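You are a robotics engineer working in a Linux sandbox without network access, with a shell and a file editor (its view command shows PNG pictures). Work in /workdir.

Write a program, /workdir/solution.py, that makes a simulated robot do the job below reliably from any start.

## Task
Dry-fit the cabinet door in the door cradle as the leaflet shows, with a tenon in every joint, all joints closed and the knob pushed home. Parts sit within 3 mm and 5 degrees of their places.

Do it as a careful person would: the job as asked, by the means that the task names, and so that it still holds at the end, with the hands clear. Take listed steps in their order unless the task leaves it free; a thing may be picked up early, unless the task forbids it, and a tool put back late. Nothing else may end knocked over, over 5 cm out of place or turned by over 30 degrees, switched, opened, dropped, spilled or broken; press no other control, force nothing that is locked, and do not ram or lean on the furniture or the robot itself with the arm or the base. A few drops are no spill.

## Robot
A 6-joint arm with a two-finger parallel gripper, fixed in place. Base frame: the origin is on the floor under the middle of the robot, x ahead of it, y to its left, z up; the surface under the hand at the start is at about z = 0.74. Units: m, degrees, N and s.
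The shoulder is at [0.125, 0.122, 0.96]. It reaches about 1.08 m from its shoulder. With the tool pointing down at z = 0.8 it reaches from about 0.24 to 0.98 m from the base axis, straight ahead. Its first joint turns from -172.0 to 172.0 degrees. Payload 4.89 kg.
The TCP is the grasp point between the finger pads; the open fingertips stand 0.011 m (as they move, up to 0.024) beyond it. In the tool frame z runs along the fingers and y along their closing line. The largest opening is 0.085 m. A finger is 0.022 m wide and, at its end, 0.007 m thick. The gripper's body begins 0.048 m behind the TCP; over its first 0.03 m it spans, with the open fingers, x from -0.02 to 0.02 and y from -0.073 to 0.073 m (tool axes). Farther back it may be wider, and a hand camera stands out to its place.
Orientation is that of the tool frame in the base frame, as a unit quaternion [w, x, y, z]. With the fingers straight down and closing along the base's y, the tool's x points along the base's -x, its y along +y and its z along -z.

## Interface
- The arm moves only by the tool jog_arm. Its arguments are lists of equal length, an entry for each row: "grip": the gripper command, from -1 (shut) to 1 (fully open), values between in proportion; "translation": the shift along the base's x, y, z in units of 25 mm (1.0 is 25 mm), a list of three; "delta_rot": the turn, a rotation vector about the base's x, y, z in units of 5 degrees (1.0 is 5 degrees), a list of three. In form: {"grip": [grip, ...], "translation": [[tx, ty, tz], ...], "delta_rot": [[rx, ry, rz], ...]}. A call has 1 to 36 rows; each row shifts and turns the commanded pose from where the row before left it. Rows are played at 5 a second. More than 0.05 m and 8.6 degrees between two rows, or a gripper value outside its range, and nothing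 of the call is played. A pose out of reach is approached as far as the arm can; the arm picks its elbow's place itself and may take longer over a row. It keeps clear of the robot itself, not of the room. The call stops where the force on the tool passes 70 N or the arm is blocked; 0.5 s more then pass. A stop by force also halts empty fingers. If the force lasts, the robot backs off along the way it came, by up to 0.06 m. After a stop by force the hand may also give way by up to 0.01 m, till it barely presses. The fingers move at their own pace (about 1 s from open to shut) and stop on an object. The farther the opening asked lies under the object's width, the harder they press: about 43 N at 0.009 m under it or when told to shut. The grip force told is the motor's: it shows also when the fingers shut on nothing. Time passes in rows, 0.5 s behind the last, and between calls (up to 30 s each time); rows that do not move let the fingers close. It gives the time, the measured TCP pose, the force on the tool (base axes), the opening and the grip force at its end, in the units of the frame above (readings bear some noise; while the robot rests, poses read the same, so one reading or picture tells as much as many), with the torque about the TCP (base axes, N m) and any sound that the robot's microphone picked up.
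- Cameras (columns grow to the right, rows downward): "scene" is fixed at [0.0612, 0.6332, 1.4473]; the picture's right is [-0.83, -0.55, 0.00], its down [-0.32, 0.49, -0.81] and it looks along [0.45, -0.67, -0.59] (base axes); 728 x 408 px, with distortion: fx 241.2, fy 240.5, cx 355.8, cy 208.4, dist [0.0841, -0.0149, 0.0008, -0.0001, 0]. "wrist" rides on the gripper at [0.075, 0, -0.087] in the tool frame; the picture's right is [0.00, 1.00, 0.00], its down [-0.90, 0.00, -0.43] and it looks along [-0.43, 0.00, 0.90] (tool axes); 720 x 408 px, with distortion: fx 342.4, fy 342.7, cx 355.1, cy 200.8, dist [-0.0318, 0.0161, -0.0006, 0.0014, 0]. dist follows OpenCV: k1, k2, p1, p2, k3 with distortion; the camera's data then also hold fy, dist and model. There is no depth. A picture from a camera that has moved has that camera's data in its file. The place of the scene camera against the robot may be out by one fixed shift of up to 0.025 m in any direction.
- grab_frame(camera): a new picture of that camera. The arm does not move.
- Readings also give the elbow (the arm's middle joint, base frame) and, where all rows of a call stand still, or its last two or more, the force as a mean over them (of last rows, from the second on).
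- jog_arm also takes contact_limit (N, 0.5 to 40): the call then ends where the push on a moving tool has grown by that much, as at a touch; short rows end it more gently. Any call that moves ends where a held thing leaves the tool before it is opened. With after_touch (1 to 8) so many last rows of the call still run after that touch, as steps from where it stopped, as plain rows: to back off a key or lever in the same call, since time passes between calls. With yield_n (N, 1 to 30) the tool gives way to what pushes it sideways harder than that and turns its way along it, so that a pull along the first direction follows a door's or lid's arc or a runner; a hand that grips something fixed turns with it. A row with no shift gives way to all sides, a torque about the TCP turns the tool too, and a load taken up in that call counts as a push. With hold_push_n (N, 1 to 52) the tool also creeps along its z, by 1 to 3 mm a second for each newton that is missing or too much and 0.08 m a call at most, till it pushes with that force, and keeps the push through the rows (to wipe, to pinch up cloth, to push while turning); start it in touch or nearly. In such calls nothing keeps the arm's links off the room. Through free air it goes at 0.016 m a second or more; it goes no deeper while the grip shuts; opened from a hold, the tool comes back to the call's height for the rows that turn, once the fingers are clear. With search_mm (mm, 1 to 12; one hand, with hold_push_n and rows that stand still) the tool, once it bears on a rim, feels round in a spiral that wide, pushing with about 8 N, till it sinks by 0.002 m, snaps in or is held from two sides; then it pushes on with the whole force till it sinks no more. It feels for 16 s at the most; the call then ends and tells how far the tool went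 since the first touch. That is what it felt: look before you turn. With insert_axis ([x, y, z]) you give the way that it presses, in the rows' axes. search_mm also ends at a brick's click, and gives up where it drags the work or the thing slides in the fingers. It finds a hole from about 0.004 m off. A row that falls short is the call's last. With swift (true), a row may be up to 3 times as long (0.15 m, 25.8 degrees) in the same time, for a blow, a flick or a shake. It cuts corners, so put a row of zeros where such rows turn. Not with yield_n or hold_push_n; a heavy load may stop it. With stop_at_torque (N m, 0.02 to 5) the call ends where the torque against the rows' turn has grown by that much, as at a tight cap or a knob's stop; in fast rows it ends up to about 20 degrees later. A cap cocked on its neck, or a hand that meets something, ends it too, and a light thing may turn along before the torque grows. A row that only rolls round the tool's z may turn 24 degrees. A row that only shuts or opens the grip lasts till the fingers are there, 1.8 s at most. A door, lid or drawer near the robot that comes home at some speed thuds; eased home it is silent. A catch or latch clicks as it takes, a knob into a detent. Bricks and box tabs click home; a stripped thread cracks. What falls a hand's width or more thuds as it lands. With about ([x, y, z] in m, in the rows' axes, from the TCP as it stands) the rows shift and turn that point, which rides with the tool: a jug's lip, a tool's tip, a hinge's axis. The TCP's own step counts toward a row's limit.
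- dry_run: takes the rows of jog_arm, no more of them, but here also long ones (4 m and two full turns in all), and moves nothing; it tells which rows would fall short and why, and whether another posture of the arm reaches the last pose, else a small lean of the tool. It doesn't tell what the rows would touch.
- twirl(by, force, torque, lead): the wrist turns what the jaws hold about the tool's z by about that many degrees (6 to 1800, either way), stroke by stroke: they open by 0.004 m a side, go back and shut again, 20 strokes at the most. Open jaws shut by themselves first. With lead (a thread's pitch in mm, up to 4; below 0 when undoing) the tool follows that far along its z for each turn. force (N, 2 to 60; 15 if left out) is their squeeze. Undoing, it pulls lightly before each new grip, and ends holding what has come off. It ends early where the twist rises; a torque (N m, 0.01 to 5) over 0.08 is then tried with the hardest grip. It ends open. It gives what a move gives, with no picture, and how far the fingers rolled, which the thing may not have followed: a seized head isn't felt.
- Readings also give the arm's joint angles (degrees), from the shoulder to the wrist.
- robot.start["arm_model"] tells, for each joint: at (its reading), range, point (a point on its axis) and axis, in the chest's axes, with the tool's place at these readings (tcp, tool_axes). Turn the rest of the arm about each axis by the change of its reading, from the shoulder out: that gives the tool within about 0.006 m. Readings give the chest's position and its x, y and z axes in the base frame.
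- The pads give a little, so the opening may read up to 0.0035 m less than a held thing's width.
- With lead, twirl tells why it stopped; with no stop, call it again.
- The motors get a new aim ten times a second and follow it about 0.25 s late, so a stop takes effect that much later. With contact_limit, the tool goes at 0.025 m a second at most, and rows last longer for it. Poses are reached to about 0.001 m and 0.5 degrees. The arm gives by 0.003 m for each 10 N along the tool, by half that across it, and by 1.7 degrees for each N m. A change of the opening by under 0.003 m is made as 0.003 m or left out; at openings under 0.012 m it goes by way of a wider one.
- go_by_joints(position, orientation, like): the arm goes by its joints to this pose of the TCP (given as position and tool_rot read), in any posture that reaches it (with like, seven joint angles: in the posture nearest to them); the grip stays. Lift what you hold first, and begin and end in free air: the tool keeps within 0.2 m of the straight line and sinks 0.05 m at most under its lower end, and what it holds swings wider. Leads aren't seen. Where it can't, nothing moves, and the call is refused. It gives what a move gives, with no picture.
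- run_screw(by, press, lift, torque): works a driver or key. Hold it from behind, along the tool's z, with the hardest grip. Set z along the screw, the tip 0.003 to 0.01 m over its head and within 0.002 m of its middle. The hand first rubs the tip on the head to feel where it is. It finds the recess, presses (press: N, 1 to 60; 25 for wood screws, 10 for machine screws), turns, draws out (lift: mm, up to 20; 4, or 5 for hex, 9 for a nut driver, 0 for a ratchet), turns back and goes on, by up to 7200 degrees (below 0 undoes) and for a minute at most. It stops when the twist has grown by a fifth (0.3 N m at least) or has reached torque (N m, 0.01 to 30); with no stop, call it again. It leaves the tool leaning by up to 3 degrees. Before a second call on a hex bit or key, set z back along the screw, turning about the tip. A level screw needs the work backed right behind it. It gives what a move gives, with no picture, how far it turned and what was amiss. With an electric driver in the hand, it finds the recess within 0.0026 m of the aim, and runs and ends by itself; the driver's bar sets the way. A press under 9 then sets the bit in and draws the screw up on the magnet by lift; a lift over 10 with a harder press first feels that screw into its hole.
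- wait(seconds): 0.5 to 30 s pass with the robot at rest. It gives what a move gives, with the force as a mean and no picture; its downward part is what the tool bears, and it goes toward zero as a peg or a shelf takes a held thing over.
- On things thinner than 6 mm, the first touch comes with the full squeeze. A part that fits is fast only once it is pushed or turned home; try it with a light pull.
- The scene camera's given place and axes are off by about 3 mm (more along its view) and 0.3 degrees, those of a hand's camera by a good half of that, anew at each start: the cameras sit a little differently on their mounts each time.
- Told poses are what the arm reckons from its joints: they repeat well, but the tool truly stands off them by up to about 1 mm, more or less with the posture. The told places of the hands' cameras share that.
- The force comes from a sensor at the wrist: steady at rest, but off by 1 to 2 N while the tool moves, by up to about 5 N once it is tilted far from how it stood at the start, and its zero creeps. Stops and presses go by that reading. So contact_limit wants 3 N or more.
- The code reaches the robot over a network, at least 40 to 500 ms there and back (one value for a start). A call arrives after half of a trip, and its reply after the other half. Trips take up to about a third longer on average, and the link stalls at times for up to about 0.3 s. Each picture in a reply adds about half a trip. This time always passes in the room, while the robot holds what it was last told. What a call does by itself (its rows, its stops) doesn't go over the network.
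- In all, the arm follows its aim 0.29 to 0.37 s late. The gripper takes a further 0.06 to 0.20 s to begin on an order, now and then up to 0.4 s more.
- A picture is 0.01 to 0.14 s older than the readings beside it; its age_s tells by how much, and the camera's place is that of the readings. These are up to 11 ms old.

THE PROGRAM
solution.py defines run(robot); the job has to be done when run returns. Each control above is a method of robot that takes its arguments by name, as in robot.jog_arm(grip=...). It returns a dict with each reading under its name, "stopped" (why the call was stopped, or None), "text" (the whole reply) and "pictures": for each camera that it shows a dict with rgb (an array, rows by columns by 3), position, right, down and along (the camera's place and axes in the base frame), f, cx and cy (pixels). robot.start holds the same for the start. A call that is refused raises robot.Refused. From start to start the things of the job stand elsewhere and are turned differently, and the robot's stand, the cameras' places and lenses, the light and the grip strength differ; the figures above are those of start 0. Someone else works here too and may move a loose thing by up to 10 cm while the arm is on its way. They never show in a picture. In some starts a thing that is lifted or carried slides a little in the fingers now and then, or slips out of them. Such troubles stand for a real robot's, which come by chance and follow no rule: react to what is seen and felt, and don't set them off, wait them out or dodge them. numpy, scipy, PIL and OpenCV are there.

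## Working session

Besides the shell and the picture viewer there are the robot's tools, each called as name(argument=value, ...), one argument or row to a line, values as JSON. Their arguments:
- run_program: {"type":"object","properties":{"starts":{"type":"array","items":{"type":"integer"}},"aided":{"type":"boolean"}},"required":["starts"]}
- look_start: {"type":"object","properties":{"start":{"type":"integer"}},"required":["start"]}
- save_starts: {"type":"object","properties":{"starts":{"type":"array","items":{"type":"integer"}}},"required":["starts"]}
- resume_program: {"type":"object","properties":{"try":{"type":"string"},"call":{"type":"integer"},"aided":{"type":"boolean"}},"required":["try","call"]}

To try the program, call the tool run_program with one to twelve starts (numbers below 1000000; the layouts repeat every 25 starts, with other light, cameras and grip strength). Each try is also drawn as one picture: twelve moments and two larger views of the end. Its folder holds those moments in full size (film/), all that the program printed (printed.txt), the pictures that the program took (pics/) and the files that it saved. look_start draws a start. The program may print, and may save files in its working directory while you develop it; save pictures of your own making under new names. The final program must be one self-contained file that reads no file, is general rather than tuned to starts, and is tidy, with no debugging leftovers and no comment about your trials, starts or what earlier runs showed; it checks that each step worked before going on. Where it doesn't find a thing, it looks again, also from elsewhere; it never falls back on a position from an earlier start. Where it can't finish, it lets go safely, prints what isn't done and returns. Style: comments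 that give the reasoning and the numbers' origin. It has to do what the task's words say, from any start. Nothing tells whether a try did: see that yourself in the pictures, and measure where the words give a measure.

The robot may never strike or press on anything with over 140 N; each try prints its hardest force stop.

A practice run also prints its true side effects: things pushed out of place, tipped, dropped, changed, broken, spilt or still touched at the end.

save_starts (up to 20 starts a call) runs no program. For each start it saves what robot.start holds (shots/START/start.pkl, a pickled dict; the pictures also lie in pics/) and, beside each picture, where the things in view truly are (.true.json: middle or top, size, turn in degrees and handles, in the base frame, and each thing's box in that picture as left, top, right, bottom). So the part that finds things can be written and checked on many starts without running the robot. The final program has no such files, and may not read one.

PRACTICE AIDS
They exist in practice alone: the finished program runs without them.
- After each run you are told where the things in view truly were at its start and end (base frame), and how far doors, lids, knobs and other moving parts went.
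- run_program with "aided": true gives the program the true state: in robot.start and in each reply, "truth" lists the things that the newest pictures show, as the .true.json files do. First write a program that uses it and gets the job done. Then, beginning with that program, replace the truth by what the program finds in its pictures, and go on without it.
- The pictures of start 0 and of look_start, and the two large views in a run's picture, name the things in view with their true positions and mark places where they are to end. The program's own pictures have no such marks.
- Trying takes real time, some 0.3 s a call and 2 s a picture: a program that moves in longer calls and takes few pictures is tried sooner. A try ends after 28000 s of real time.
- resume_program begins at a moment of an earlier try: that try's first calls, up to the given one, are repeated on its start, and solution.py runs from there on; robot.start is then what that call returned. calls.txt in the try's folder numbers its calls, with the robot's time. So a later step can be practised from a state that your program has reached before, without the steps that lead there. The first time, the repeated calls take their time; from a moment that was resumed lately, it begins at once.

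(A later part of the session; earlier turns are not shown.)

```bash
cd /workdir; cat src/d_search.py src/e_arm.py src/z_debug.py
```

```text
# ---------------------------------------------------------------------------------------------
# Finding: where on the bench a shape's top outline shows in several pictures at once
# ---------------------------------------------------------------------------------------------

CELL = 2.0
BENCH_X = np.arange(340.0, 1140.0, CELL)
BENCH_Y = np.arange(-740.0, 540.0, CELL)


# The attitudes in which a part can rest on a level top, in groups: upright first, and each group
# at most a quarter turn of the hand from an earlier one.  The knob lies on its head's rim and peg.
ON_END, ON_FACE, UPSIDE_DOWN = [turn(y=90), turn(y=-90)], [turn(x=90), turn(x=-90)], [turn(x=180)]
ATTITUDES = {PLAIN_STILE: [[UPRIGHT], ON_END, ON_FACE + UPSIDE_DOWN],
             BORED_STILE: [[UPRIGHT], ON_END, ON_FACE + UPSIDE_DOWN],
             END_RAIL: [[UPRIGHT] + UPSIDE_DOWN, ON_END + ON_FACE],
             TWIN_RAIL: [[UPRIGHT] + UPSIDE_DOWN, ON_END + ON_FACE],
             TENON: [[UPRIGHT] + UPSIDE_DOWN, ON_FACE],
             KNOB: [[turn(y=72), UPRIGHT], UPSIDE_DOWN]}


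def resting(shape, attitude, floor=TABLE):
    """The pose of a shape that rests in this attitude over the base frame's origin."""
    surface = np.vstack(shape.bodies) if shape.bodies else corners(shape.boxes)
    return shift(z=floor - apply(attitude, surface)[:, 2].min()) @ attitude


class Survey:
    """A set of views in which things are searched for."""

    def __init__(self, views):
        self.views = views
        self.spectra = {}

    def spectrum(self, height):
        """The views' edges laid onto the level plane at this height, as a Fourier transform.

        An edge is a complex number of twice its angle.  Edges that truly lie at this height fall
        on the same cell from every view and add up; all others smear out.
        """
        if height not in self.spectra:
            grid = np.stack(np.meshgrid(BENCH_X, BENCH_Y, [height], indexing="ij"), -1)[:, :, 0]
            total, count = np.zeros(grid.shape[:2], np.complex64), np.zeros(grid.shape[:2])
            for view in self.views:
                pixels = view.project(grid.reshape(-1, 3)).reshape(*grid.shape[:2], 2)
                plan = cv2.GaussianBlur(view.sample(pixels), (0, 0), 0.7)
                slope = np.gradient(plan, axis=0) + 1j * np.gradient(plan, axis=1)
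                field = (slope ** 2).sum(2) / view.grain ** 2
                shown = cv2.remap(view.unmasked(), pixels.astype(np.float32), None, cv2.INTER_NEAREST)
                total += shown * field / (abs(field) + 16)
                count += shown
            self.spectra[height] = fft.fft2((total / np.maximum(count, 1.5)).astype(np.complex64))
        return self.spectra[height]

    def candidates(self, shape, rest, number):
        """The poses, best first, at which the shape's level outline matches the laid-out edges."""
        edges = moved_edges(rest, shape.edges)[:, :6]
        if shape.bodies:
            edges = np.vstack(outline(Thing(shape, rest), lambda points: points[:, :2]))
        else:
            edges = edges[edges[:, 2] > edges[:, 2].max() - 0.1]
        spectrum = self.spectrum(round(edges[:, 2].mean()))
        points, normals = edges[:, :2] @ (1, 1j), edges[:, 3:5] @ (1j, -1)
        best = np.full(spectrum.shape, -1.0)
        headings = np.zeros(spectrum.shape)
        # From one heading to the next the outline's far end moves by two cells.  Only the stand
        # looks much different after half a turn.
        for angle in np.arange(0, np.pi * (1 + (shape is STAND)), 2 * CELL / abs(points).max()):
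            cells = points * np.exp(1j * angle) / CELL
            pattern = np.zeros(spectrum.shape, np.complex64)
            np.add.at(pattern, (np.rint(cells.real).astype(int), np.rint(cells.imag).astype(int)),
                      (normals * np.exp(1j * angle)) ** 2)
            match = fft.ifft2(spectrum * fft.fft2(pattern).conj()).real / len(points)
            headings[match > best] = np.degrees(angle)
            best = np.maximum(best, match)
        i, j = np.nonzero(best == cv2.dilate(best, np.ones((9, 9))))
        order = np.argsort(-best[i, j])[:number]
        return [(best[i, j], shift(BENCH_X[i], BENCH_Y[j]) @ turn(z=headings[i, j]) @ rest)
                for i, j in zip(i[order], j[order])]

    def leaflet(self):
        """The leaflet is found as the sheet that is white inside its edges and not outside."""
        u, v = np.meshgrid(np.linspace(-225, 225, 16), np.linspace(-163.5, 163.5, 12))
        inside = ((abs(u) < 210) & (abs(v) < 148.5)).ravel()
        marks = apply(SHEET, np.c_[u.ravel(), v.ravel(), 0 * u.ravel()])
        # In its least channel paper is the brightest thing in view; table and oak stay under 80 %.
        least = [view.image.min(2) * view.unmasked() for view in self.views]
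        paper = np.percentile(least, 99.7)
        whites = [np.clip((image / paper - 0.74) / 0.12, 0, 1).astype(np.float32) for image in least]

        def match(trials):
            flat = (marks[:, :2] @ (1, 1j)) * np.exp(1j * np.radians(trials[:, 2:]))
            points = np.stack([flat.real + trials[:, :1], flat.imag + trials[:, 1:2],
                               0 * flat.real + marks[:, 2] + TABLE], -1).reshape(-1, 3)
            white = 0
            for view, mask in zip(self.views, whites):
                pixels = view.project(points).astype(np.float32).reshape(len(trials), -1, 2)
                white = white + cv2.remap(mask, pixels, None, cv2.INTER_LINEAR)
            return white[:, inside].sum(1) - 3 * white[:, ~inside].sum(1)

        random = np.random.default_rng(0)
        trials = random.uniform((750, -450, -115), (1150, 300, -65), (1500, 3))
        for scatter in (25, 12, 6, 3):
            best = trials[np.argsort(-match(trials))[:10]]
            steps = random.normal(size=(400, 3)) * (scatter, scatter, scatter / 5)
            trials = np.vstack([best, np.repeat(best, 40, axis=0) + steps])
        x, y, angle = trials[match(trials).argmax()]
        return Thing(LEAFLET, shift(x, y, TABLE) @ turn(z=angle))


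# ---------------------------------------------------------------------------------------------
# Finding a stray part, which may lie or lean any way: by the edges that no known thing explains
# ---------------------------------------------------------------------------------------------

class Traces:
    """For each pixel of a view: how far the nearest unexplained edge is, by its direction, and
    how deep the known room lies behind it (0 where the picture can tell nothing new)."""

    DIRECTIONS = 8

    def __init__(self, view, things, cradle):
        self.view = view
        size = view.lens.size
        pixels = np.mgrid[1.5:size[1]:4, 1.5:size[0]:4][::-1].reshape(2, -1).T
        eye, rays = view.camera[:3, 3], view.lens.rays(pixels) @ view.camera[:3, :3].T
        depth = first_hit(eye, rays, np.concatenate([[bench_frame(cradle) @ BENCH], boxes_of(things)]))
        # Print is full of edges, and so is the room beyond the bench.
        printed = [*grown(boxes_of(t for t in things if t.shape is LEAFLET), 8), cradle.pose @ LETTERING]
        depth[first_hit(eye, rays, np.array(printed)) <= depth] = 0
        depth = cv2.erode(depth.reshape(size[::-1] // 4), np.ones((2, 2)))
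        self.depth = cv2.resize(depth, tuple(size), interpolation=cv2.INTER_NEAREST)
        telling = view.unmasked()
        for thing in things:
            edges = view.edges(thing, things)
            ends = np.stack([view.project(edges[:, :3] + d * edges[:, 3:]) for d in (-3, 3)], 1)
            cv2.polylines(telling, np.rint(ends).astype(np.int32), False, 0, 3)
        self.depth *= telling

        # Slopes in grains per pixel.  A true edge loses half of its slope in a wide blur, a shadow none.
        slope, soft = ((cv2.Sobel(image, -1, 1, 0) + 1j * cv2.Sobel(image, -1, 0, 1)) / (8 * view.grain)
                       for image in (view.image, cv2.GaussianBlur(view.image, (0, 0), 3)))
        ridges = cv2.Canny(np.int16(100 * slope.real), np.int16(100 * slope.imag), 170, 330, L2gradient=True)
        edges = (ridges > 0) & (self.depth > 0) & (norm(slope, axis=2) - norm(soft, axis=2) > 1.3)
        doubled = np.angle((slope ** 2).sum(2))
        self.distance = np.float16([
            cv2.distanceTransform(np.uint8(~edges | (np.cos(doubled - angle) < 0.75)), cv2.DIST_L2, 3).clip(0, 999)
            for angle in np.arange(self.DIRECTIONS) * 2 * np.pi / self.DIRECTIONS])

    def evidence(self, edges, poses, blur):
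        """For each pose: edges that show add to it, missing ones take away; `blur` is in mm."""
        lens, poses = self.view.lens, inv(self.view.camera) @ poses
        turns, places = poses[:, :3, :3].swapaxes(1, 2), poses[:, None, :3, 3]
        points = edges[:, :3] @ turns + places
        facing = np.minimum(*((normals @ turns * points).sum(2) for normals in (edges[:, 6:9], edges[:, 9:])))
        pixels = np.rint(lens.project(points.reshape(-1, 3))).astype(int)
        u, v = np.clip(pixels, 0, lens.size - 1).T.reshape(2, len(poses), -1)
        across = np.cross(points, edges[:, 3:6] @ turns)
        direction = np.rint(np.arctan2(across[..., 1], across[..., 0]) / np.pi * self.DIRECTIONS).astype(int)
        miss = self.distance[direction % self.DIRECTIONS, v, u] * points[..., 2] / lens.focal[0]
        shown = (facing < 0) & (points[..., 2] < self.depth[v, u] + 3)
        return (shown * (np.exp(-0.5 * (miss / blur) ** 2) - 0.3)).mean(1)


class Relief:
    """The heights of what is known to stand on the table, in cells of 3 mm."""

    def __init__(self, things):
        self.corner = np.array([BENCH_X[0], BENCH_Y[0]])
        cells = np.mgrid[BENCH_X[0]:BENCH_X[-1]:3, BENCH_Y[0]:BENCH_Y[-1]:3, 0:1][..., 0].transpose(1, 2, 0)
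        sky, ground = 1e7 * Z, np.concatenate([[TABLE_TOP], boxes_of(things)])
        self.heights = np.array([sky[2] * (1 - first_hit(sky, row - sky, ground)) for row in cells])

    def drop(self, poses, points):
        """The poses, moved up or down till the first of these points of the part bears."""
        points = points @ poses[:, :3, :3].swapaxes(1, 2) + poses[:, None, :3, 3]
        cells = (points[..., :2] - self.corner) / 3 + 0.5
        i, j = np.clip(cells, 0, np.subtract(self.heights.shape, 1)).astype(int).T
        poses = poses.copy()
        poses[:, 2, 3] += (self.heights[i, j].T - points[..., 2]).max(1)
        return poses


def hunt(shape, traces, relief, spot, scatter):
    """The pose near `spot` in which a shape's boxes best explain the traces, or None if nothing
    shows.  Many random poses are dropped onto the relief; the best breed, with ever less change."""
    random = np.random.default_rng(0)
    edges = np.vstack([box_edges(solid, shape.half.max() / 4) for solid in shape.boxes])
    levers = np.maximum(np.roll(shape.half, 1), np.roll(shape.half, 2))
    quarter_turns = Rotation.create_group("O")

    def dropped(places, scatter):
        """Half of them rest on a face, the others on an edge."""
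        count = len(places)
        angles = random.uniform(0, (45, 360), (count, 2)) * random.integers((0, 1), 2, (count, 2))
        poses = np.tile(UPRIGHT, (count, 1, 1))
        poses[:, :3, :3] = (Rotation.from_euler("xz", angles, degrees=True)
                            * quarter_turns[random.integers(24, size=count)]).as_matrix()
        poses[:, :3, 3] = random.normal(places, scatter)
        return relief.drop(poses, edges[:, :3])

    def changed(poses, size):
        sizes = size * random.uniform(0.2, 1.5, (len(poses), 1)) * random.normal(size=(2, len(poses), 3))
        steps = np.tile(UPRIGHT, (len(poses), 1, 1))
        steps[:, :3, :3] = Rotation.from_rotvec(sizes[0] / levers).as_matrix()
        steps[:, :3, 3] = sizes[1] * (1 + shape.half / 60)  # long edges say little about lengthwise shifts
        return poses @ steps

    poses = dropped(np.tile(spot, (30000, 1)), scatter)
    for blur in np.geomspace(6, 1, 16):
        scores = np.concatenate([sum(trace.evidence(edges, batch, blur) for trace in traces)
                                 for batch in np.array_split(poses, len(poses) // 1000)])
        best = poses[np.argsort(-scores)[:int(12 * blur ** 2)]]
        parents = best[random.integers(len(best), size=4000)]
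        poses = np.concatenate([best, changed(parents[:3000], blur / 2),
                                dropped(parents[3000:, :3, 3], shape.half.mean() / 3)])
    note("hunt", scores.max())
    return best[0] if scores.max() > 0.05 else None


def make_out(shape, pose, views, things, relief):
    """The pose that explains the views best, given one of a shape's boxes: any way round, and
    level on what is under it unless leaning fits clearly better."""
    angle = np.degrees(1.5 / shape.half.max())
    if shape is KNOB:  # its boxes tell only where it is
        floor = relief.drop(shift(*pose[:3, 3])[None], np.zeros((1, 3)))[0, 2, 3]
        starts = [(shift(*pose[:2, 3]) @ turn(z=yaw) @ resting(KNOB, turn(y=tilt), floor), (4, 4, 1), (5, 5, 15), 1)
                  for tilt in (0, 72, 90, 180) for yaw in range(0, 360, 45 if tilt % 180 else 360)]
    else:
        up = pose[:3, abs(pose[2, :3]).argmax()]
        tilt = np.degrees(np.arccos(min(1, abs(up[2])))) * unit(np.cross(up, up[2] * Z))
        hull = box_edges(box(*np.c_[-shape.half, shape.half].ravel()), 5)[:, :3]
        level, = relief.drop(nudged(pose, np.r_[0, 0, 0, tilt])[None], hull)
        ways = [UPRIGHT] if shape in (TENON, PANEL) else [UPRIGHT, *HALF_TURNS]
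        starts = [(pose @ way, [1.5] * 3, [angle] * 3, 1) for way in ways]
        starts += [(level @ way, (1.5, 1.5, 0.3), (0, 0, angle), 1.2) for way in ways]
    ranked = []
    for start, shifts, turns, weight in starts:
        part = Thing(shape, start)
        fit(part, views, things, freedom(UPRIGHT, shifts, turns))
        ranked.append((weight * evidence(part, views, things), part.pose))
    note("make_out", np.array([score for score, _ in ranked]))
    pose = max(ranked, key=lambda entry: entry[0])[1]
    if shape is KNOB:  # turned about its axis so that one of the holds on it is level
        x, y, z = pose[:3, 2]
        return shift(*pose[:3, 3]) @ turn(z=np.degrees(np.arctan2(y, x))) @ turn(y=np.degrees(np.arccos(z)))
    return pose


# ---------------------------------------------------------------------------------------------
# The arm: its reach, its paths and the calls that move it
# ---------------------------------------------------------------------------------------------

# From robot.start["arm_model"].
SHOULDER = np.array([60.0, 0.0, 960.0])
UPPER_ARM, FOREARM, WRIST_OFFSET, WRIST_LINK, WRIST_TO_TCP = 425.0, 392.0, 134.0, 100.0, 242.0
FULL_STRETCH = UPPER_ARM + FOREARM - 3
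WIDEST = 85.0


class Posture:
    """How the arm stands for a pose of the tool, with the elbow up as it is at the start."""

    def __init__(self, tool):
        pointing = tool[:3, 2]
        self.wrist = tool[:3, 3] - WRIST_TO_TCP * pointing
        x, y, _ = self.wrist - SHOULDER
        swing = np.arctan2(y, x) - np.arcsin(WRIST_OFFSET / max(np.hypot(x, y), WRIST_OFFSET))
        self.across = np.array([-np.sin(swing), np.cos(swing), 0])
        self.link = unit(np.cross(pointing, self.across))
        self.forearm_end = self.wrist - WRIST_LINK * self.link - WRIST_OFFSET * self.across
        self.stretch = norm(self.forearm_end - SHOULDER)
        self.roll = np.degrees(np.arctan2(self.link @ tool[:3, 1], -self.link @ tool[:3, 0]))

        out = np.cross(self.across, Z)
        chord = unit(self.forearm_end - SHOULDER)
        along = min(UPPER_ARM, (self.stretch + (UPPER_ARM ** 2 - FOREARM ** 2) / self.stretch) / 2)
        self.elbow = (SHOULDER + along * chord
                      + np.sqrt(UPPER_ARM ** 2 - along ** 2) * np.cross(chord, self.across))
        forearm = self.forearm_end - self.elbow
        bend = np.degrees(np.arctan2(forearm @ out, forearm[2]) % (2 * np.pi)
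                          - np.arctan2(self.link @ out, self.link[2])) + 90
        # The joints' ranges with some room to spare; near the last limit two axes fall in line.
        self.possible = (250 < self.stretch < FULL_STRETCH and abs(self.roll) < 168
                         and 0 < bend % 360 < 245 and abs(pointing @ self.across) < 0.88)
        # Near a limit there is no room left for corrections.
        self.strain = (max(0, self.stretch - 790, 310 - self.stretch) / 12 + max(0, abs(self.roll) - 156) / 2
                       + 20 * max(0, abs(pointing @ self.across) - 0.7) + 20 * (self.stretch > FULL_STRETCH - 3))

    def boxes(self):
        """The forearm and the three wrist housings, all about 85 mm thick."""
        knuckle = self.forearm_end + WRIST_OFFSET * self.across
        pointing = np.cross(self.across, self.link)
        return np.array([rod(self.elbow, self.forearm_end, self.across, 50, 45, 40),
                         rod(self.forearm_end, knuckle, self.link, 42, 42, 55),
                         rod(knuckle, self.wrist, pointing, 48, 48, 50)])


def within_reach(tool):
    """The pose drawn in towards the base till the arm has 5 mm of its length to spare."""
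    while (excess := Posture(tool).stretch + 5 - FULL_STRETCH) > 0:
        inward = unit((SHOULDER - tool[:3, 3]) * (1, 1, 0))
        tool = shift(*inward * (excess + 0.5)) @ tool
    return tool


def sweep(start, goal):
    """Poses, a row apart, from start to goal; the last joint turns straight to its new angle,
    so it stays in its range even where that is the long way round."""
    rolls = Posture(start).roll, Posture(goal).roll
    angle = max(norm(rotation_between(start, goal)), abs(rolls[1] - rolls[0]))
    rows = int(max(norm(goal[:3, 3] - start[:3, 3]) / 32, angle / 5.5)) + 1
    poses = []
    for share in np.arange(1, rows) / rows:
        blend = start + share * (goal - start)
        pointing = unit(blend[:3, 2])
        side = unit(np.cross(pointing, (1, 0.5, 0.6)))
        pose = shift(*blend[:3, 3])
        pose[:3, :3] = np.c_[side, np.cross(pointing, side), pointing]
        pose = within_reach(pose)
        poses.append(pose @ turn(z=rolls[0] + share * (rolls[1] - rolls[0]) - Posture(pose).roll))
    return poses + [goal]


class Slipped(Failed):
    """The held part has left the fingers."""


class Arm:
    """The robot's controls, in mm and degrees."""

    def __init__(self, robot):
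        self.robot = robot
        self.reading = robot.start
        self.lens = Lens(robot.start["pictures"]["wrist"])
        self.asked = WIDEST  # the opening last asked for
        self.holding = None  # the opening at which the fingers stopped on a part

    @property
    def tool(self):
        w, x, y, z = self.reading["tool_rot"]
        pose = shift(*1000 * np.array(self.reading["position"]))
        pose[:3, :3] = Rotation.from_quat([x, y, z, w]).as_matrix()
        return pose

    @property
    def opening(self):
        return 1000 * self.reading["grip_width"]

    @property
    def force(self):
        """The force on the tool (N); after still rows it is their mean."""
        return np.array(self.reading.get("mean force", self.reading["wrist_force"]))

    def play(self, steps, **options):
        """Play rows of (shift, turn); tell whether all of them were played."""
        steps = np.array(steps, float)
        for rows in np.array_split(steps, len(steps) // 37 + 1):
            self.reading = self.robot.jog_arm(
                grip=[2 * self.asked / WIDEST - 1] * len(rows), translation=(rows[:, :3] / 25).tolist(),
                delta_rot=(rows[:, 3:] / 5).tolist(), **options)
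            if self.holding is not None and self.opening < self.holding - 3.5:
                self.holding = None
                raise Slipped("the part left the fingers")
            if self.reading["stopped"] or "out of reach" in self.reading["text"]:
                return False
        return True

    def follow(self, poses, **options):
        steps = []
        for a, b in zip([self.tool, *poses], poses):
            step = np.r_[b[:3, 3] - a[:3, 3], rotation_between(a, b)]
            rows = int(max(norm(step[:3]) / 48, norm(step[3:]) / 8.3)) + 1  # a row's limits
            steps += [step / rows] * rows
        return self.play(steps, **options)

    def move_by(self, offset, pace=20.0, rest=0, **options):
        """Shift the tool in rows of at most `pace` mm, then stand still for `rest` rows."""
        rows = int(norm(offset) / pace) + 1
        return self.play([np.r_[offset, 0, 0, 0] / rows] * rows + [np.zeros(6)] * rest, **options)

    def grip(self, opening):
        """Open or shut the fingers, and wait till they stand."""
        if opening > 0:
            self.holding = None
        self.asked = opening
        for _ in range(4):
            before = self.opening
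            self.play([np.zeros(6)])
            if abs(self.opening - opening) < 2 or abs(self.opening - before) < 0.3:
                break

    def look(self):
        self.play([np.zeros(6)])  # the arm comes to rest, and the reading is as new as the picture
        picture = self.robot.grab_frame(camera="wrist")["pictures"]["wrist"]
        return View(self.lens, picture, self.tool[:3, 3], self.opening)



# ---- development only
import pickle as _pk, traceback as _tb, time as _time
_LOG=[]; _REC=[]; _VIEWS=[]; _JOB=[]
def _f(a):
    if isinstance(a,(float,np.floating)): return '%.2f'%a
    if isinstance(a,np.ndarray): return '['+' '.join('%.2f'%v for v in a.ravel())+']'
    return str(a)
def note(*a): _LOG.append('%d %s'%(_N[0],' '.join(map(_f,a))))
_N=[0]
import copy as _copy, resource as _res
def _light(v):
    c=_copy.copy(v); c.image=None; return c
_look=Arm.look
def _lk(self):
    v=_look(self); v.id=len(_VIEWS); v.call=_N[0]; _VIEWS.append(_light(v)); return v
Arm.look=_lk
_hl=Hand.look
def _hlk(self):
    v=_hl(self); _VIEWS[-1].held_boxes=v.held_boxes; return v
Hand.look=_hlk
_fit=fit
def fit(thing,views,things,spread,*a,**k):
    before=thing.pose; r=_fit(thing,views,things,spread,*a,**k)
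    _REC.append(dict(name=thing.shape.name,before=before,after=thing.pose,views=[v.id for v in views],things=[(t.shape.name,t.pose) for t in things if t is not thing and t is not views[-1].held],held=thing is views[-1].held,spread=spread,score=r,call=_N[0],mount=views[0].lens.mount,by=_tb.extract_stack()[-2].name))
    return r
class _Count:
    def __init__(s,r): s._r=r; s.start=r.start; s.Refused=r.Refused; s.truth=[]
    def __getattr__(s,n):
        def f(**k):
            r=getattr(s._r,n)(**k); _N[0]+=1
            if n=='grab_frame': s.truth.append(r.get('truth'))
            if r.get('stopped') and 'as much as was asked' not in r['stopped']: note('STOP',r['stopped'][:200])
            for l in r['text'].split('\n'):
                if 'heard' in l or 'out of reach' in l: note('TEXT',l[:160])
            return r
        return f
_init=Job.__init__
def _ini(self,robot): _init(self,robot); _JOB.append(self)
Job.__init__=_ini
_SNAPS=[]
def _snap(j): return dict(call=_N[0],strayed=[t.strayed for t in j.things],things=[(t.shape.name,t.pose) for t in j.things],seats=[j.things.index(s.part) if s.part else None for s in j.seats],mount=j.arm.lens.mount,room=j.hand.room)
_adv=Job.advance
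def _fl(self,seat): _SNAPS.append(_snap(self)); return _adv(self,seat)
Job.advance=_fl
def restore(robot,run,call):
    import glob
    R=_pk.load(open(glob.glob('/workdir/runs/*'+run)[0]+'/rec.pkl','rb')); S=[s for s in R.get('snaps',[]) if s['call']==call]; S=S[0] if S else R
    _N[0]=call
    robot.start=dict(robot.wait(seconds=0.5),pictures=robot.grab_frame(camera='wrist')['pictures'])
    SH={s.name:s for s in (PLAIN_STILE,BORED_STILE,END_RAIL,TWIN_RAIL,TENON,PANEL,KNOB,CRADLE,BLOCK,STAND,LEAFLET)}
    robot.truth.clear()
    j=Job(robot); j.things+=[Thing(SH[n],p) for n,p in S['things']]; j.hand.room=S['room']; j.arm.lens.mount=S['mount']
    for t,f in zip(j.things,S.get('strayed',[])): t.strayed=f
    j.bench.cradle=[t for t in j.things if t.shape is CRADLE][0]
    j.hand.room=room_round(j.cradle)
    for s,i in zip(j.seats,S['seats']): s.part=None if i is None else j.things[i]
    for s in j.seats:
        if s.part: s.part.fixed=True
    return j
_HUNTS=[]; _bh=Bench.hunt
def _hu(self,shape,views,decoys,spot,scatter):
    p=_bh(self,shape,views,decoys,spot,scatter)
    _HUNTS.append(dict(name=shape.name,views=[v.id for v in views],decoys=[d.pose for d in decoys],spot=spot.copy(),scatter=scatter,things=[(t.shape.name,t.pose) for t in self.things],result=p,call=_N[0])); return p
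Bench.hunt=_hu
# injected drops: INJECT(job,seat) gives the share of the first carry at which the fingers open, or None
_ARMED=[None]; _tr=Hand.travel
def _travel(self,goal):
    if not(self.held and _ARMED[0] is not None): return _tr(self,goal)
    share,_ARMED[0]=_ARMED[0],None; legs=[]; arm=self.arm
    arm.follow=lambda leg: legs.append(leg) or True
    _tr(self,goal); del arm.follow
    path=sum(legs,[]); k=max(1,int(share*len(path))); arm.follow(path[:k])
    arm.holding=None; arm.asked=arm.opening+14; arm.follow((path[k:]+[path[-1]]*3)[:3]); arm.grip(0); note('TEXT injected',share)
    raise Slipped('injected')
Hand.travel=_travel
_fl0=Job.fill
def _fl1(self,seat):
    _ARMED[0]=globals().get('INJECT',lambda j,s:None)(self,seat); return _fl0(self,seat)
Job.fill=_fl1
_run=run
def run(robot):
    t=_time.process_time(); c=_Count(robot)
    try: (globals().get('experiment') or _run)(c)
    except Exception as e: _LOG.append('EXC '+' < '.join('%s:%d'%(f.name,f.lineno) for f in _tb.extract_tb(e.__traceback__)[::-1][:6])+' '+repr(e)); print(_LOG[-1][-300:])
    j=_JOB[-1]
    _pk.dump(dict(hunts=_HUNTS,snaps=_SNAPS,rec=_REC,views=[dict(tool=v.tool,fingers=v.fingers,call=v.call,held=v.held_boxes) for v in _VIEWS],truth=c.truth,things=[(t.shape.name,t.pose) for t in j.things],seats=[j.things.index(s.part) if s.part else None for s in j.seats],mount=j.arm.lens.mount,room=j.hand.room),open('rec.pkl','wb'))
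    open('log.txt','w').write('\n'.join(_LOG)+'\n')
    print('cpu',round(_time.process_time()-t),'MB',_res.getrusage(0).ru_maxrss//1024,'seats',sum(s.part is not None for s in j.seats))
```

```bash
cd /workdir; cat src/c_vision.py; cat gym.py inj.py ed.py logs.py hv.py
```

```text
# ---------------------------------------------------------------------------------------------
# Seeing: fitting a shape's edges to the wrist camera's pictures
# ---------------------------------------------------------------------------------------------

class Lens:
    """The wrist camera's optics, and its mount, which differs a little from the told one."""

    def __init__(self, picture):
        self.focal = np.array([picture["f"], picture["fy"]])
        self.centre = np.array([picture["cx"], picture["cy"]])
        self.distortion = picture["dist"]
        self.size = np.array(picture["rgb"].shape[1::-1])
        self.mount = CAMERA

    def project(self, points):
        """Pixels of points in the camera's frame; those far out of view land far outside."""
        x, y = np.clip(points[:, :2] / np.maximum(points[:, 2:], 1e-3), -2, 2).T
        k1, k2, p1, p2, k3 = self.distortion
        r2 = x * x + y * y
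        radial = 1 + r2 * (k1 + r2 * (k2 + r2 * k3))
        return self.centre + self.focal * np.c_[
            x * radial + 2 * p1 * x * y + p2 * (r2 + 2 * x * x),
            y * radial + 2 * p2 * x * y + p1 * (r2 + 2 * y * y)]

    def rays(self, pixels):
        """The way back: for each pixel, the point at depth 1."""
        points = np.c_[(pixels - self.centre) / self.focal, np.ones(len(pixels))]
        for _ in range(3):
            points[:, :2] += (pixels - self.project(points)) / self.focal
        return points

    def shows(self, pixels, border=4):
        return ((pixels > border) & (pixels < self.size - 1 - border)).all(1)


def outline(thing, project):
    """Samples (point, direction) along the silhouette of a thing's rounded bodies."""
    clouds = [apply(thing.pose, body) for body in thing.shape.bodies]
    pixels = [project(cloud).astype(np.float32) for cloud in clouds]
    hulls = [cv2.convexHull(p, returnPoints=False)[:, 0] for p in pixels]
    result = []
    for k, (cloud, hull) in enumerate(zip(clouds, hulls)):
        ring = np.r_[hull, hull[0]]
        run = np.r_[0, np.cumsum(norm(np.diff(pixels[k][ring], axis=0), axis=1))]
        marks = np.arange(1, run[-1] - 1, max(2.5, run[-1] / 70))
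        before, points, after = (
            np.array([np.interp(marks + d, run, c) for c in cloud[ring].T]).T for d in (-1, 0, 1))
        others = [p[h] for i, (p, h) in enumerate(zip(pixels, hulls)) if i != k]
        free = [all(cv2.pointPolygonTest(other, tuple(pixel), True) < -1 for other in others)
                for pixel in project(points)]
        result.append(np.c_[points, unit(after - before)][np.array(free, bool)])
    return result


class View:
    """One picture of the wrist camera, with the tool's pose and the fingers that are in it."""

    def __init__(self, lens, picture, position, opening):
        self.lens = lens
        # The camera's axes are told with more digits than the tool's own orientation.
        axes = np.array([picture["right"], picture["down"], picture["along"]]).T
        self.tool = shift(*position)
        self.tool[:3, :3] = Rotation.from_matrix(axes).as_matrix() @ CAMERA[:3, :3].T
        self.fingers = self.tool @ grown(finger_boxes(opening), 1.0)
        self.held, self.held_boxes = None, boxes_of([])
        self.image = cv2.GaussianBlur(picture["rgb"].astype(np.float32), (0, 0), 0.7)
        # An edge is as sure as it stands out from the grain, which the median slope measures.
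        self.grain = max(1.0, np.median(norm(self.image[:, 1:] - self.image[:, :-1], axis=2)))

    @property
    def camera(self):
        return self.tool @ self.lens.mount

    def project(self, points):
        return self.lens.project(apply(inv(self.camera), points))

    def sample(self, pixels):
        pixels = pixels.astype(np.float32)
        return cv2.remap(self.image, pixels[..., 0], pixels[..., 1], cv2.INTER_CUBIC,
                         borderMode=cv2.BORDER_REPLICATE)

    def unmasked(self):
        """1 where the picture shows the room, 0 where it shows the fingers."""
        mask = np.ones(self.image.shape[:2], np.uint8)
        for finger in self.fingers:
            cv2.fillConvexPoly(mask, cv2.convexHull(self.project(corners(finger)).astype(np.int32)), 0)
        return cv2.erode(mask, np.ones((9, 9)), borderValue=0)

    def sees(self, points, obstacles):
        eye, blockers = self.camera[:3, 3], np.concatenate([self.fingers, obstacles])
        return self.lens.shows(self.project(points)) & (first_hit(eye, points - eye, blockers) >= 1)

    def edges(self, thing, things):
        """The samples (point, direction) of a thing's edges that this picture can show."""
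        edges = moved_edges(thing.pose, thing.shape.edges)
        to_eye = unit(self.camera[:3, 3] - edges[:, :3])
        facing = np.maximum((edges[:, 6:9] * to_eye).sum(1), (edges[:, 9:] * to_eye).sum(1))
        edges = np.vstack([edges[facing > 0.12, :6], *outline(thing, self.project)])
        # Shrunk a little, the boxes do not hide the edges that lie in their own faces.
        solids = boxes_of(things, [thing, self.held])
        solids = grown(np.concatenate([solids, boxes_of([] if thing.shape.bodies else [thing])]), -0.3)
        if thing is not self.held:
            solids = np.concatenate([solids, self.held_boxes])
        return edges[self.sees(edges[:, :3], solids)]


class Tracks:
    """For each edge sample in a view: the picture's slope along a short track across the edge,
    and how far along that track (px) a step of the thing or of the camera's mount moves it."""

    STEP = 0.5

    def __init__(self, view, thing, things, reach):
        edges = view.edges(thing, things)
        self.count = len(edges)
        if self.count == 0:
            return
        into = inv(view.camera)
        self.points, local = edges[:, :3], apply(into, edges[:, :3])
        self.pixels = view.lens.project(local)
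        along = unit(view.project(self.points + 0.1 * edges[:, 3:]) - self.pixels)
        self.across = along[:, ::-1] * (-1, 1)
        pull = np.c_[self.across, -(self.across * local[:, :2]).sum(1) / local[:, 2]]
        pull *= view.lens.focal[0] / local[:, 2:]
        force = pull @ into[:3, :3]
        self.by_thing = np.c_[force, np.radians(np.cross(self.points - thing.place, force))]
        self.by_mount = -np.c_[pull, np.radians(np.cross(local, pull))]

        spots = np.arange(-reach - 1, reach + 1.1, self.STEP)
        tracks = self.pixels[:, None] + spots[:, None] * self.across[:, None]
        colours = np.mean([view.sample(tracks + d * along[:, None]) for d in (-1, 0, 1)], axis=0)
        self.spots = spots[1:-1]
        self.slope = norm(colours[:, 2:] - colours[:, :-2], axis=2) / view.grain
        self.ridges = np.zeros_like(self.slope)
        middle = self.slope[:, 1:-1]
        self.ridges[:, 1:-1] = middle * (middle >= self.slope[:, 2:]) * (middle > self.slope[:, :-2])

    def nearest(self, reach):
        """Where the likeliest edge lies on each track (px), and how sure it is (0 to 1)."""
        sure = sureness(self.ridges)
        best = (sure * np.exp(-0.5 * (self.spots / (0.6 * reach)) ** 2)).argmax(1)
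        best, rows = np.clip(best, 1, len(self.spots) - 2), np.arange(self.count)
        a, b, c = (self.slope[rows, best + d] for d in (-1, 0, 1))
        offsets = self.spots[best] + self.STEP * (a - c) / (2 * np.minimum(a - 2 * b + c, -1e-6))
        return np.clip(offsets, -reach - 1, reach + 1), sure[rows, best]


def sureness(slope):
    """Half sure at three times the grain; beyond that a stronger edge counts little more."""
    return slope ** 2 / (slope ** 2 + 9)


def tracks_of(thing, views, things, reach):
    return [t for t in (Tracks(view, thing, things, reach) for view in views) if t.count]


def support(thing, views, things):
    """For each edge sample in view: how well the picture bears it out (0 to 1), and the
    direction in which it pins the thing down."""
    rows = [np.empty((0, 4))]
    for tracks in tracks_of(thing, views, things, 2):
        offsets, sure = tracks.nearest(2)
        rows.append(np.c_[sure * np.exp(-0.5 * (offsets / 0.8) ** 2), unit(tracks.by_thing[:, :3])])
    rows = np.vstack(rows)
    return rows[:, 0], rows[:, 1:]


def agreement(thing, views, things):
    """The share of a thing's edges in view that the pictures bear out."""
    scores, _ = support(thing, views, things)
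    return scores.sum() / max(len(scores), 12)


def weakest_agreement(thing, views, things):
    """The same for the level direction that is borne out least: a model that has slid along
    some long edge still agrees well on the whole, but not here."""
    scores, directions = support(thing, views, things)
    level = directions[:, :2]
    shares = np.linalg.solve(level.T @ level + np.eye(2), level.T @ (scores[:, None] * level))
    return np.linalg.eigvals(shares).real.min()


def evidence(thing, views, things):
    """A sum for telling like shapes apart: edges that show add to it, missing ones take away."""
    return (support(thing, views, things)[0] - 0.35).sum()


def freedom(frame, shifts, turns, pivot=None):
    """How a pose is expected to stray: the columns are one standard deviation along and about
    each axis of `frame`.  The turns are about the point `pivot`, given from the pose's origin."""
    axes = frame[:3, :3]
    result = np.zeros((6, 6))
    result[:3, :3], result[3:, 3:] = axes * shifts, axes * turns
    if pivot is not None:
        result[:3, 3:] = np.cross(pivot, np.radians(result[3:, 3:].T)).T
    return result


def on_level(shifts, heading_spread, rise=0.0):
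    """The spread of a thing that rests on a level top, whose height is known to `rise`."""
    return freedom(UPRIGHT, (shifts, shifts, rise), (0, 0, heading_spread))


def resting_spread(thing, shifts):
    """The spread of a thing at rest that is known to about `shifts` mm; one that rests on a level
    top keeps its tilt and nearly its height."""
    angle = np.degrees(shifts / max(60, thing.shape.half.max()))
    if abs(thing.pose[2, :3]).max() > np.cos(np.radians(1.5)):
        return on_level(shifts, angle, 0.3)
    return freedom(UPRIGHT, [shifts] * 3, [angle] * 3)


def snap(thing, views, things, spread):
    """Move a thing to the best of many trial poses; this tells close parallel edges apart."""
    reach = 30
    all_tracks = tracks_of(thing, views, things, reach)
    if not all_tracks:
        return
    moves = np.vstack([t.by_thing for t in all_tracks]) @ spread
    ridges = sureness(np.vstack([t.ridges for t in all_tracks])).astype(np.float32)
    spots, rows = all_tracks[0].spots, np.arange(len(moves))[:, None]
    random = np.random.default_rng(0)
    best = np.zeros((6, 1))
    for scatter, blur in ((1.2, 2.5), (0.4, 1.5), (0.15, 0.8)):
        bell = np.exp(-0.5 * ((spots[:, None] - spots) / blur) ** 2).astype(np.float32)
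        support = np.max([np.roll(ridges, d, axis=1) * bell[0, abs(d)]
                          for d in range(-int(5 * blur), int(5 * blur) + 1)], axis=0)
        support[:, [0, -1]] = 0
        trials = np.c_[best, np.repeat(best, 1200 // best.shape[1], axis=1)]
        trials[:, best.shape[1]:] += scatter * random.normal(size=(6, 1200))
        columns = np.rint((moves @ trials - spots[0]) / Tracks.STEP).astype(int)
        scores = support[rows, np.clip(columns, 0, len(spots) - 1)].mean(0)
        best = trials[:, np.argsort(0.004 * (trials ** 2).sum(0) - scores)[:12]]
    thing.pose = nudged(thing.pose, spread @ best[:, 0])


def adjust(spreads, views, things, reaches, strayed=(), mount_spread=np.zeros((6, 6))):
    """Robust least squares for the poses of the things in `spreads` and for the camera's mount.
    `strayed` tells, in standard deviations, how far they have come from what was expected."""
    lens, size = views[0].lens, 6 * len(spreads) + 6
    strayed = np.pad(strayed, (0, size - len(strayed)))
    for reach in reaches:
        moves, found = [], []
        for k, (thing, spread) in enumerate(spreads.items()):
            for tracks in tracks_of(thing, views, things, reach):
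                moves.append(np.c_[np.pad(tracks.by_thing @ spread, ((0, 0), (6 * k, size - 12 - 6 * k))),
                                   tracks.by_mount @ mount_spread])
                found.append(tracks.nearest(reach))
        if not moves:
            return
        moves, (offsets, sure), step = np.vstack(moves), np.hstack(found), np.zeros(size)
        for _ in range(8):
            # Neighbouring samples share their errors, so each counts as good to only 0.7 px.
            weights = sure / (1 + ((offsets - moves @ step) / (reach / 4)) ** 2) / 0.7 ** 2
            step = np.linalg.solve(moves.T @ (weights[:, None] * moves) + np.eye(size),
                                   moves.T @ (weights * offsets) - strayed)
        strayed = strayed + step
        for (thing, spread), own in zip(spreads.items(), step.reshape(-1, 6)):
            thing.pose = nudged(thing.pose, spread @ own)
        lens.mount = lens.mount @ nudged(np.eye(4), mount_spread @ step[-6:])


def fit(thing, views, things, spread, search=True):
    """Fit a thing's pose to the views; tell how well it then agrees with them."""
    start = thing.pose
    if search:
        snap(thing, views, things, spread)
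    moved = np.r_[thing.place - start[:3, 3], rotation_between(start, thing.pose)]
    adjust({thing: spread}, views, things, (3, 2, 2), np.linalg.pinv(spread) @ moved)
    return agreement(thing, views, things)


def calibrate(targets, views, things):
    """Fit the camera's mount, which is told to about 2 mm and 0.2 degrees, along with things
    that stand on the table and show in many views."""
    adjust({target: on_level(2, 0.5) for target in targets}, views, things, (6, 4, 3, 2, 2),
           mount_spread=np.diag([2, 2, 2, 0.25, 0.25, 0.25]))


def gym(robot,shapes):
    j=Job(robot); j.bench.find_everything(); hand=j.hand
    rng=np.random.default_rng(int(abs(j.cradle.place[1])*1000))
    for shape in shapes:
        seat=[s for s in j.seats if s.shape is shape][0]; home=j.cradle.pose@seat.pose
        goals=[home@s for s in shape.symmetries]; way=-(seat.depth+20)*j.along(*seat.way)
        def best():
            ps=[(not p.strayed,*hand.plan(p,goals,way,True),p) for p in j.loose(shape)]
            return min(ps,key=lambda t:t[:2])
        note('plan gym',shape.name,0.0); drop=True
        for k in range(14):
            _SNAPS.append(_snap(j))
            try:
                _,cost,grasp,goal,part=best()
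                if grasp is None: j.free(part); continue
                hand.take(part,grasp)
                if drop:
                    drop=False; _ARMED[0]=rng.uniform(0.25,0.7); hand.travel(shift(*way)@shift(z=20)@goal@inv(hand.in_tool))
                hand.travel(shift(*way)@shift(z=20)@goal@inv(hand.in_tool)); hand.check_hold(); note('failed READY',k)
                if shape is PANEL: src=[g for g in j.resting_places(part)[0] if clearance(g@shape.boxes,boxes_of(j.loose(PANEL),[part]))>20 and Posture(g@inv(hand.in_tool)).possible and (g@inv(hand.in_tool))[2,2]<-0.3][0]
                else: src=hand.source
                hand.put_down(src); part.strayed=False; break
            except Slipped:
                part=hand.drop_load(); note('fell',part.shape.name,part.place); j.arm.move_by(40*Z); j.bench.recover(part)
            except Lost as lost:
                note('lost',lost.part.shape.name,lost.part.place); j.bench.recover(lost.part)
_R=[]
def INJECT(job,seat):
    if not _R: _R.append(np.random.default_rng(int(abs(job.cradle.place[1])*1000)))
    u,share=_R[0].random(2)
    p={TENON:0.5,PANEL:0,END_RAIL:0.5,TWIN_RAIL:0.5,PLAIN_STILE:0.0,BORED_STILE:0.0,KNOB:1}[seat.shape]
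    return share if u<p else None
def sub(f,a,b):
    f='/workdir/src/'+f; s=open(f).read(); assert s.count(a)==1,(f,s.count(a),a); open(f,'w').write(s.replace(a,b))
def cut(f,a,b,new):
    f='/workdir/src/'+f; s=open(f).read(); assert s.count(a)==1,(f,a); i=s.index(a); j=s.index(b,i) if b else len(s); open(f,'w').write(s[:i]+new+s[j:])
import sys,glob,re
# compact per-seat summary of logs: python3 logs.py RUNPREFIX [starts]
def nums(l): return [float(x) for x in re.findall(r'-?\d+\.\d+',l)]
for d in sorted(glob.glob(f'/workdir/runs/{sys.argv[1]}_start*'),key=lambda d:int(d.split('start')[1])):
    st=d.split('start')[1]
    if sys.argv[2:] and st not in sys.argv[2:]: continue
    out=[];cur=None
    if not glob.glob(d+'/log.txt'): print(st,'no log'); continue
    for l in open(d+'/log.txt'):
        w=l.split()
        if len(w)<2: continue
        if w[0]=='EXC': out.append('EXC '+l[4:].strip()[:90]+'..'+l.strip()[-90:]); continue
        if not w[0].isdigit(): continue
        k=w[1]; v=nums(l)
        if k=='plan': out.append('|'+''.join(x[0] for x in re.match(r'\d+ plan ([a-z ]+?) (inf|\d)',l).group(1).split())+('!' if 'inf' in w else ''))
        elif k=='hold': out.append('h' if max(map(abs,v[2:5]))<1.2 else 'H(%.0f,%.0f,%.0f)'%(v[2],v[4],v[6]))
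        elif k=='down': out.append('d%.0f'%float(w[2]))
        elif k=='peg': out.append('p')
        elif k=='grip' and abs(v[0]-v[1])>2.5: out.append('G(%.0f/%.0f)'%(v[0],v[1]))
        elif k=='STOP': out.append('SLIP@'+w[0] if 'left the tool' in l else 'STOP@'+w[0])
        elif k=='found': out.append('<found %.0f,%.0f,%.0f up %.1f %.1f %.1f s%.2f @%s>'%(*v,w[0]))
        elif k=='park': out.append('<park c%.0f up %.0f %.0f %.0f>'%(v[0],*v[4:7]))
        elif k in('lost','fell'): out.append('<%s@%s>'%(k,w[0]))
        elif k=='stock':
            if w[2]!='[]': out.append(l.strip())
        elif k=='pinch': out.append('pinch%.1f'%v[0])
        elif k in('drag','failed'): out.append('<'+' '.join(w[1:])[:70]+'@'+w[0]+'>')
    print(st,' '.join(out).replace('h h','hh').replace('h d','hd').replace(' |','|').replace('p p','pp').replace('p p','pp'))
from cmp import *
def truth_near(r,h):
    ts=[t for i in h['views'] for t in (r.R['truth'][i] or []) if t['name']==NM.get(h['name'])]
    T=[p[:3,3] for n,p in h['things'] if n==h['name']]
    ts=[t for t in ts if all(norm(np.array(t['centre'])*1000-p)>5 for p in T)]
    return ts[-1] if ts else None
if __name__=='__main__':
    ims=[]
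    for a in sys.argv[1:]:
        name,ks=a.split(':'); r=Run(name)
        if not ks:
            for k,h in enumerate(r.R['hunts']):
                t=truth_near(r,h); print(k,h['call'],h['name'],h['scatter'],h['result'][:3,3],h['result'][2,:3],t and (np.array(t['centre'])*1000,t['tilt']))
            continue
        for k in map(int,ks.split(',')):
            h=r.R['hunts'][k]; T=[Thing(SH[n],p) for n,p in h['things']]; th=Thing(SH[h['name']],h['result']); cr=[t for t in T if t.shape is CRADLE][0]; t=truth_near(r,h)
            for i in h['views'][:5:2]:
                v=r.view(i); tr=Traces(v,T,cr); im=draw(v,T,[th],sc=1,dots=True); im[tr.distance.min(0)==0]=(255,255,0)
                if t: cv2.circle(im,tuple(v.project(np.array([t['centre']])*1000)[0].astype(int)),26,(255,0,255),1)
                cv2.putText(im,f'{name} {k} v{i}',(4,16),0,0.55,(0,255,255),1); ims.append(im)
    if ims: mont(ims,'pics/m1.png',3,0.9)
```

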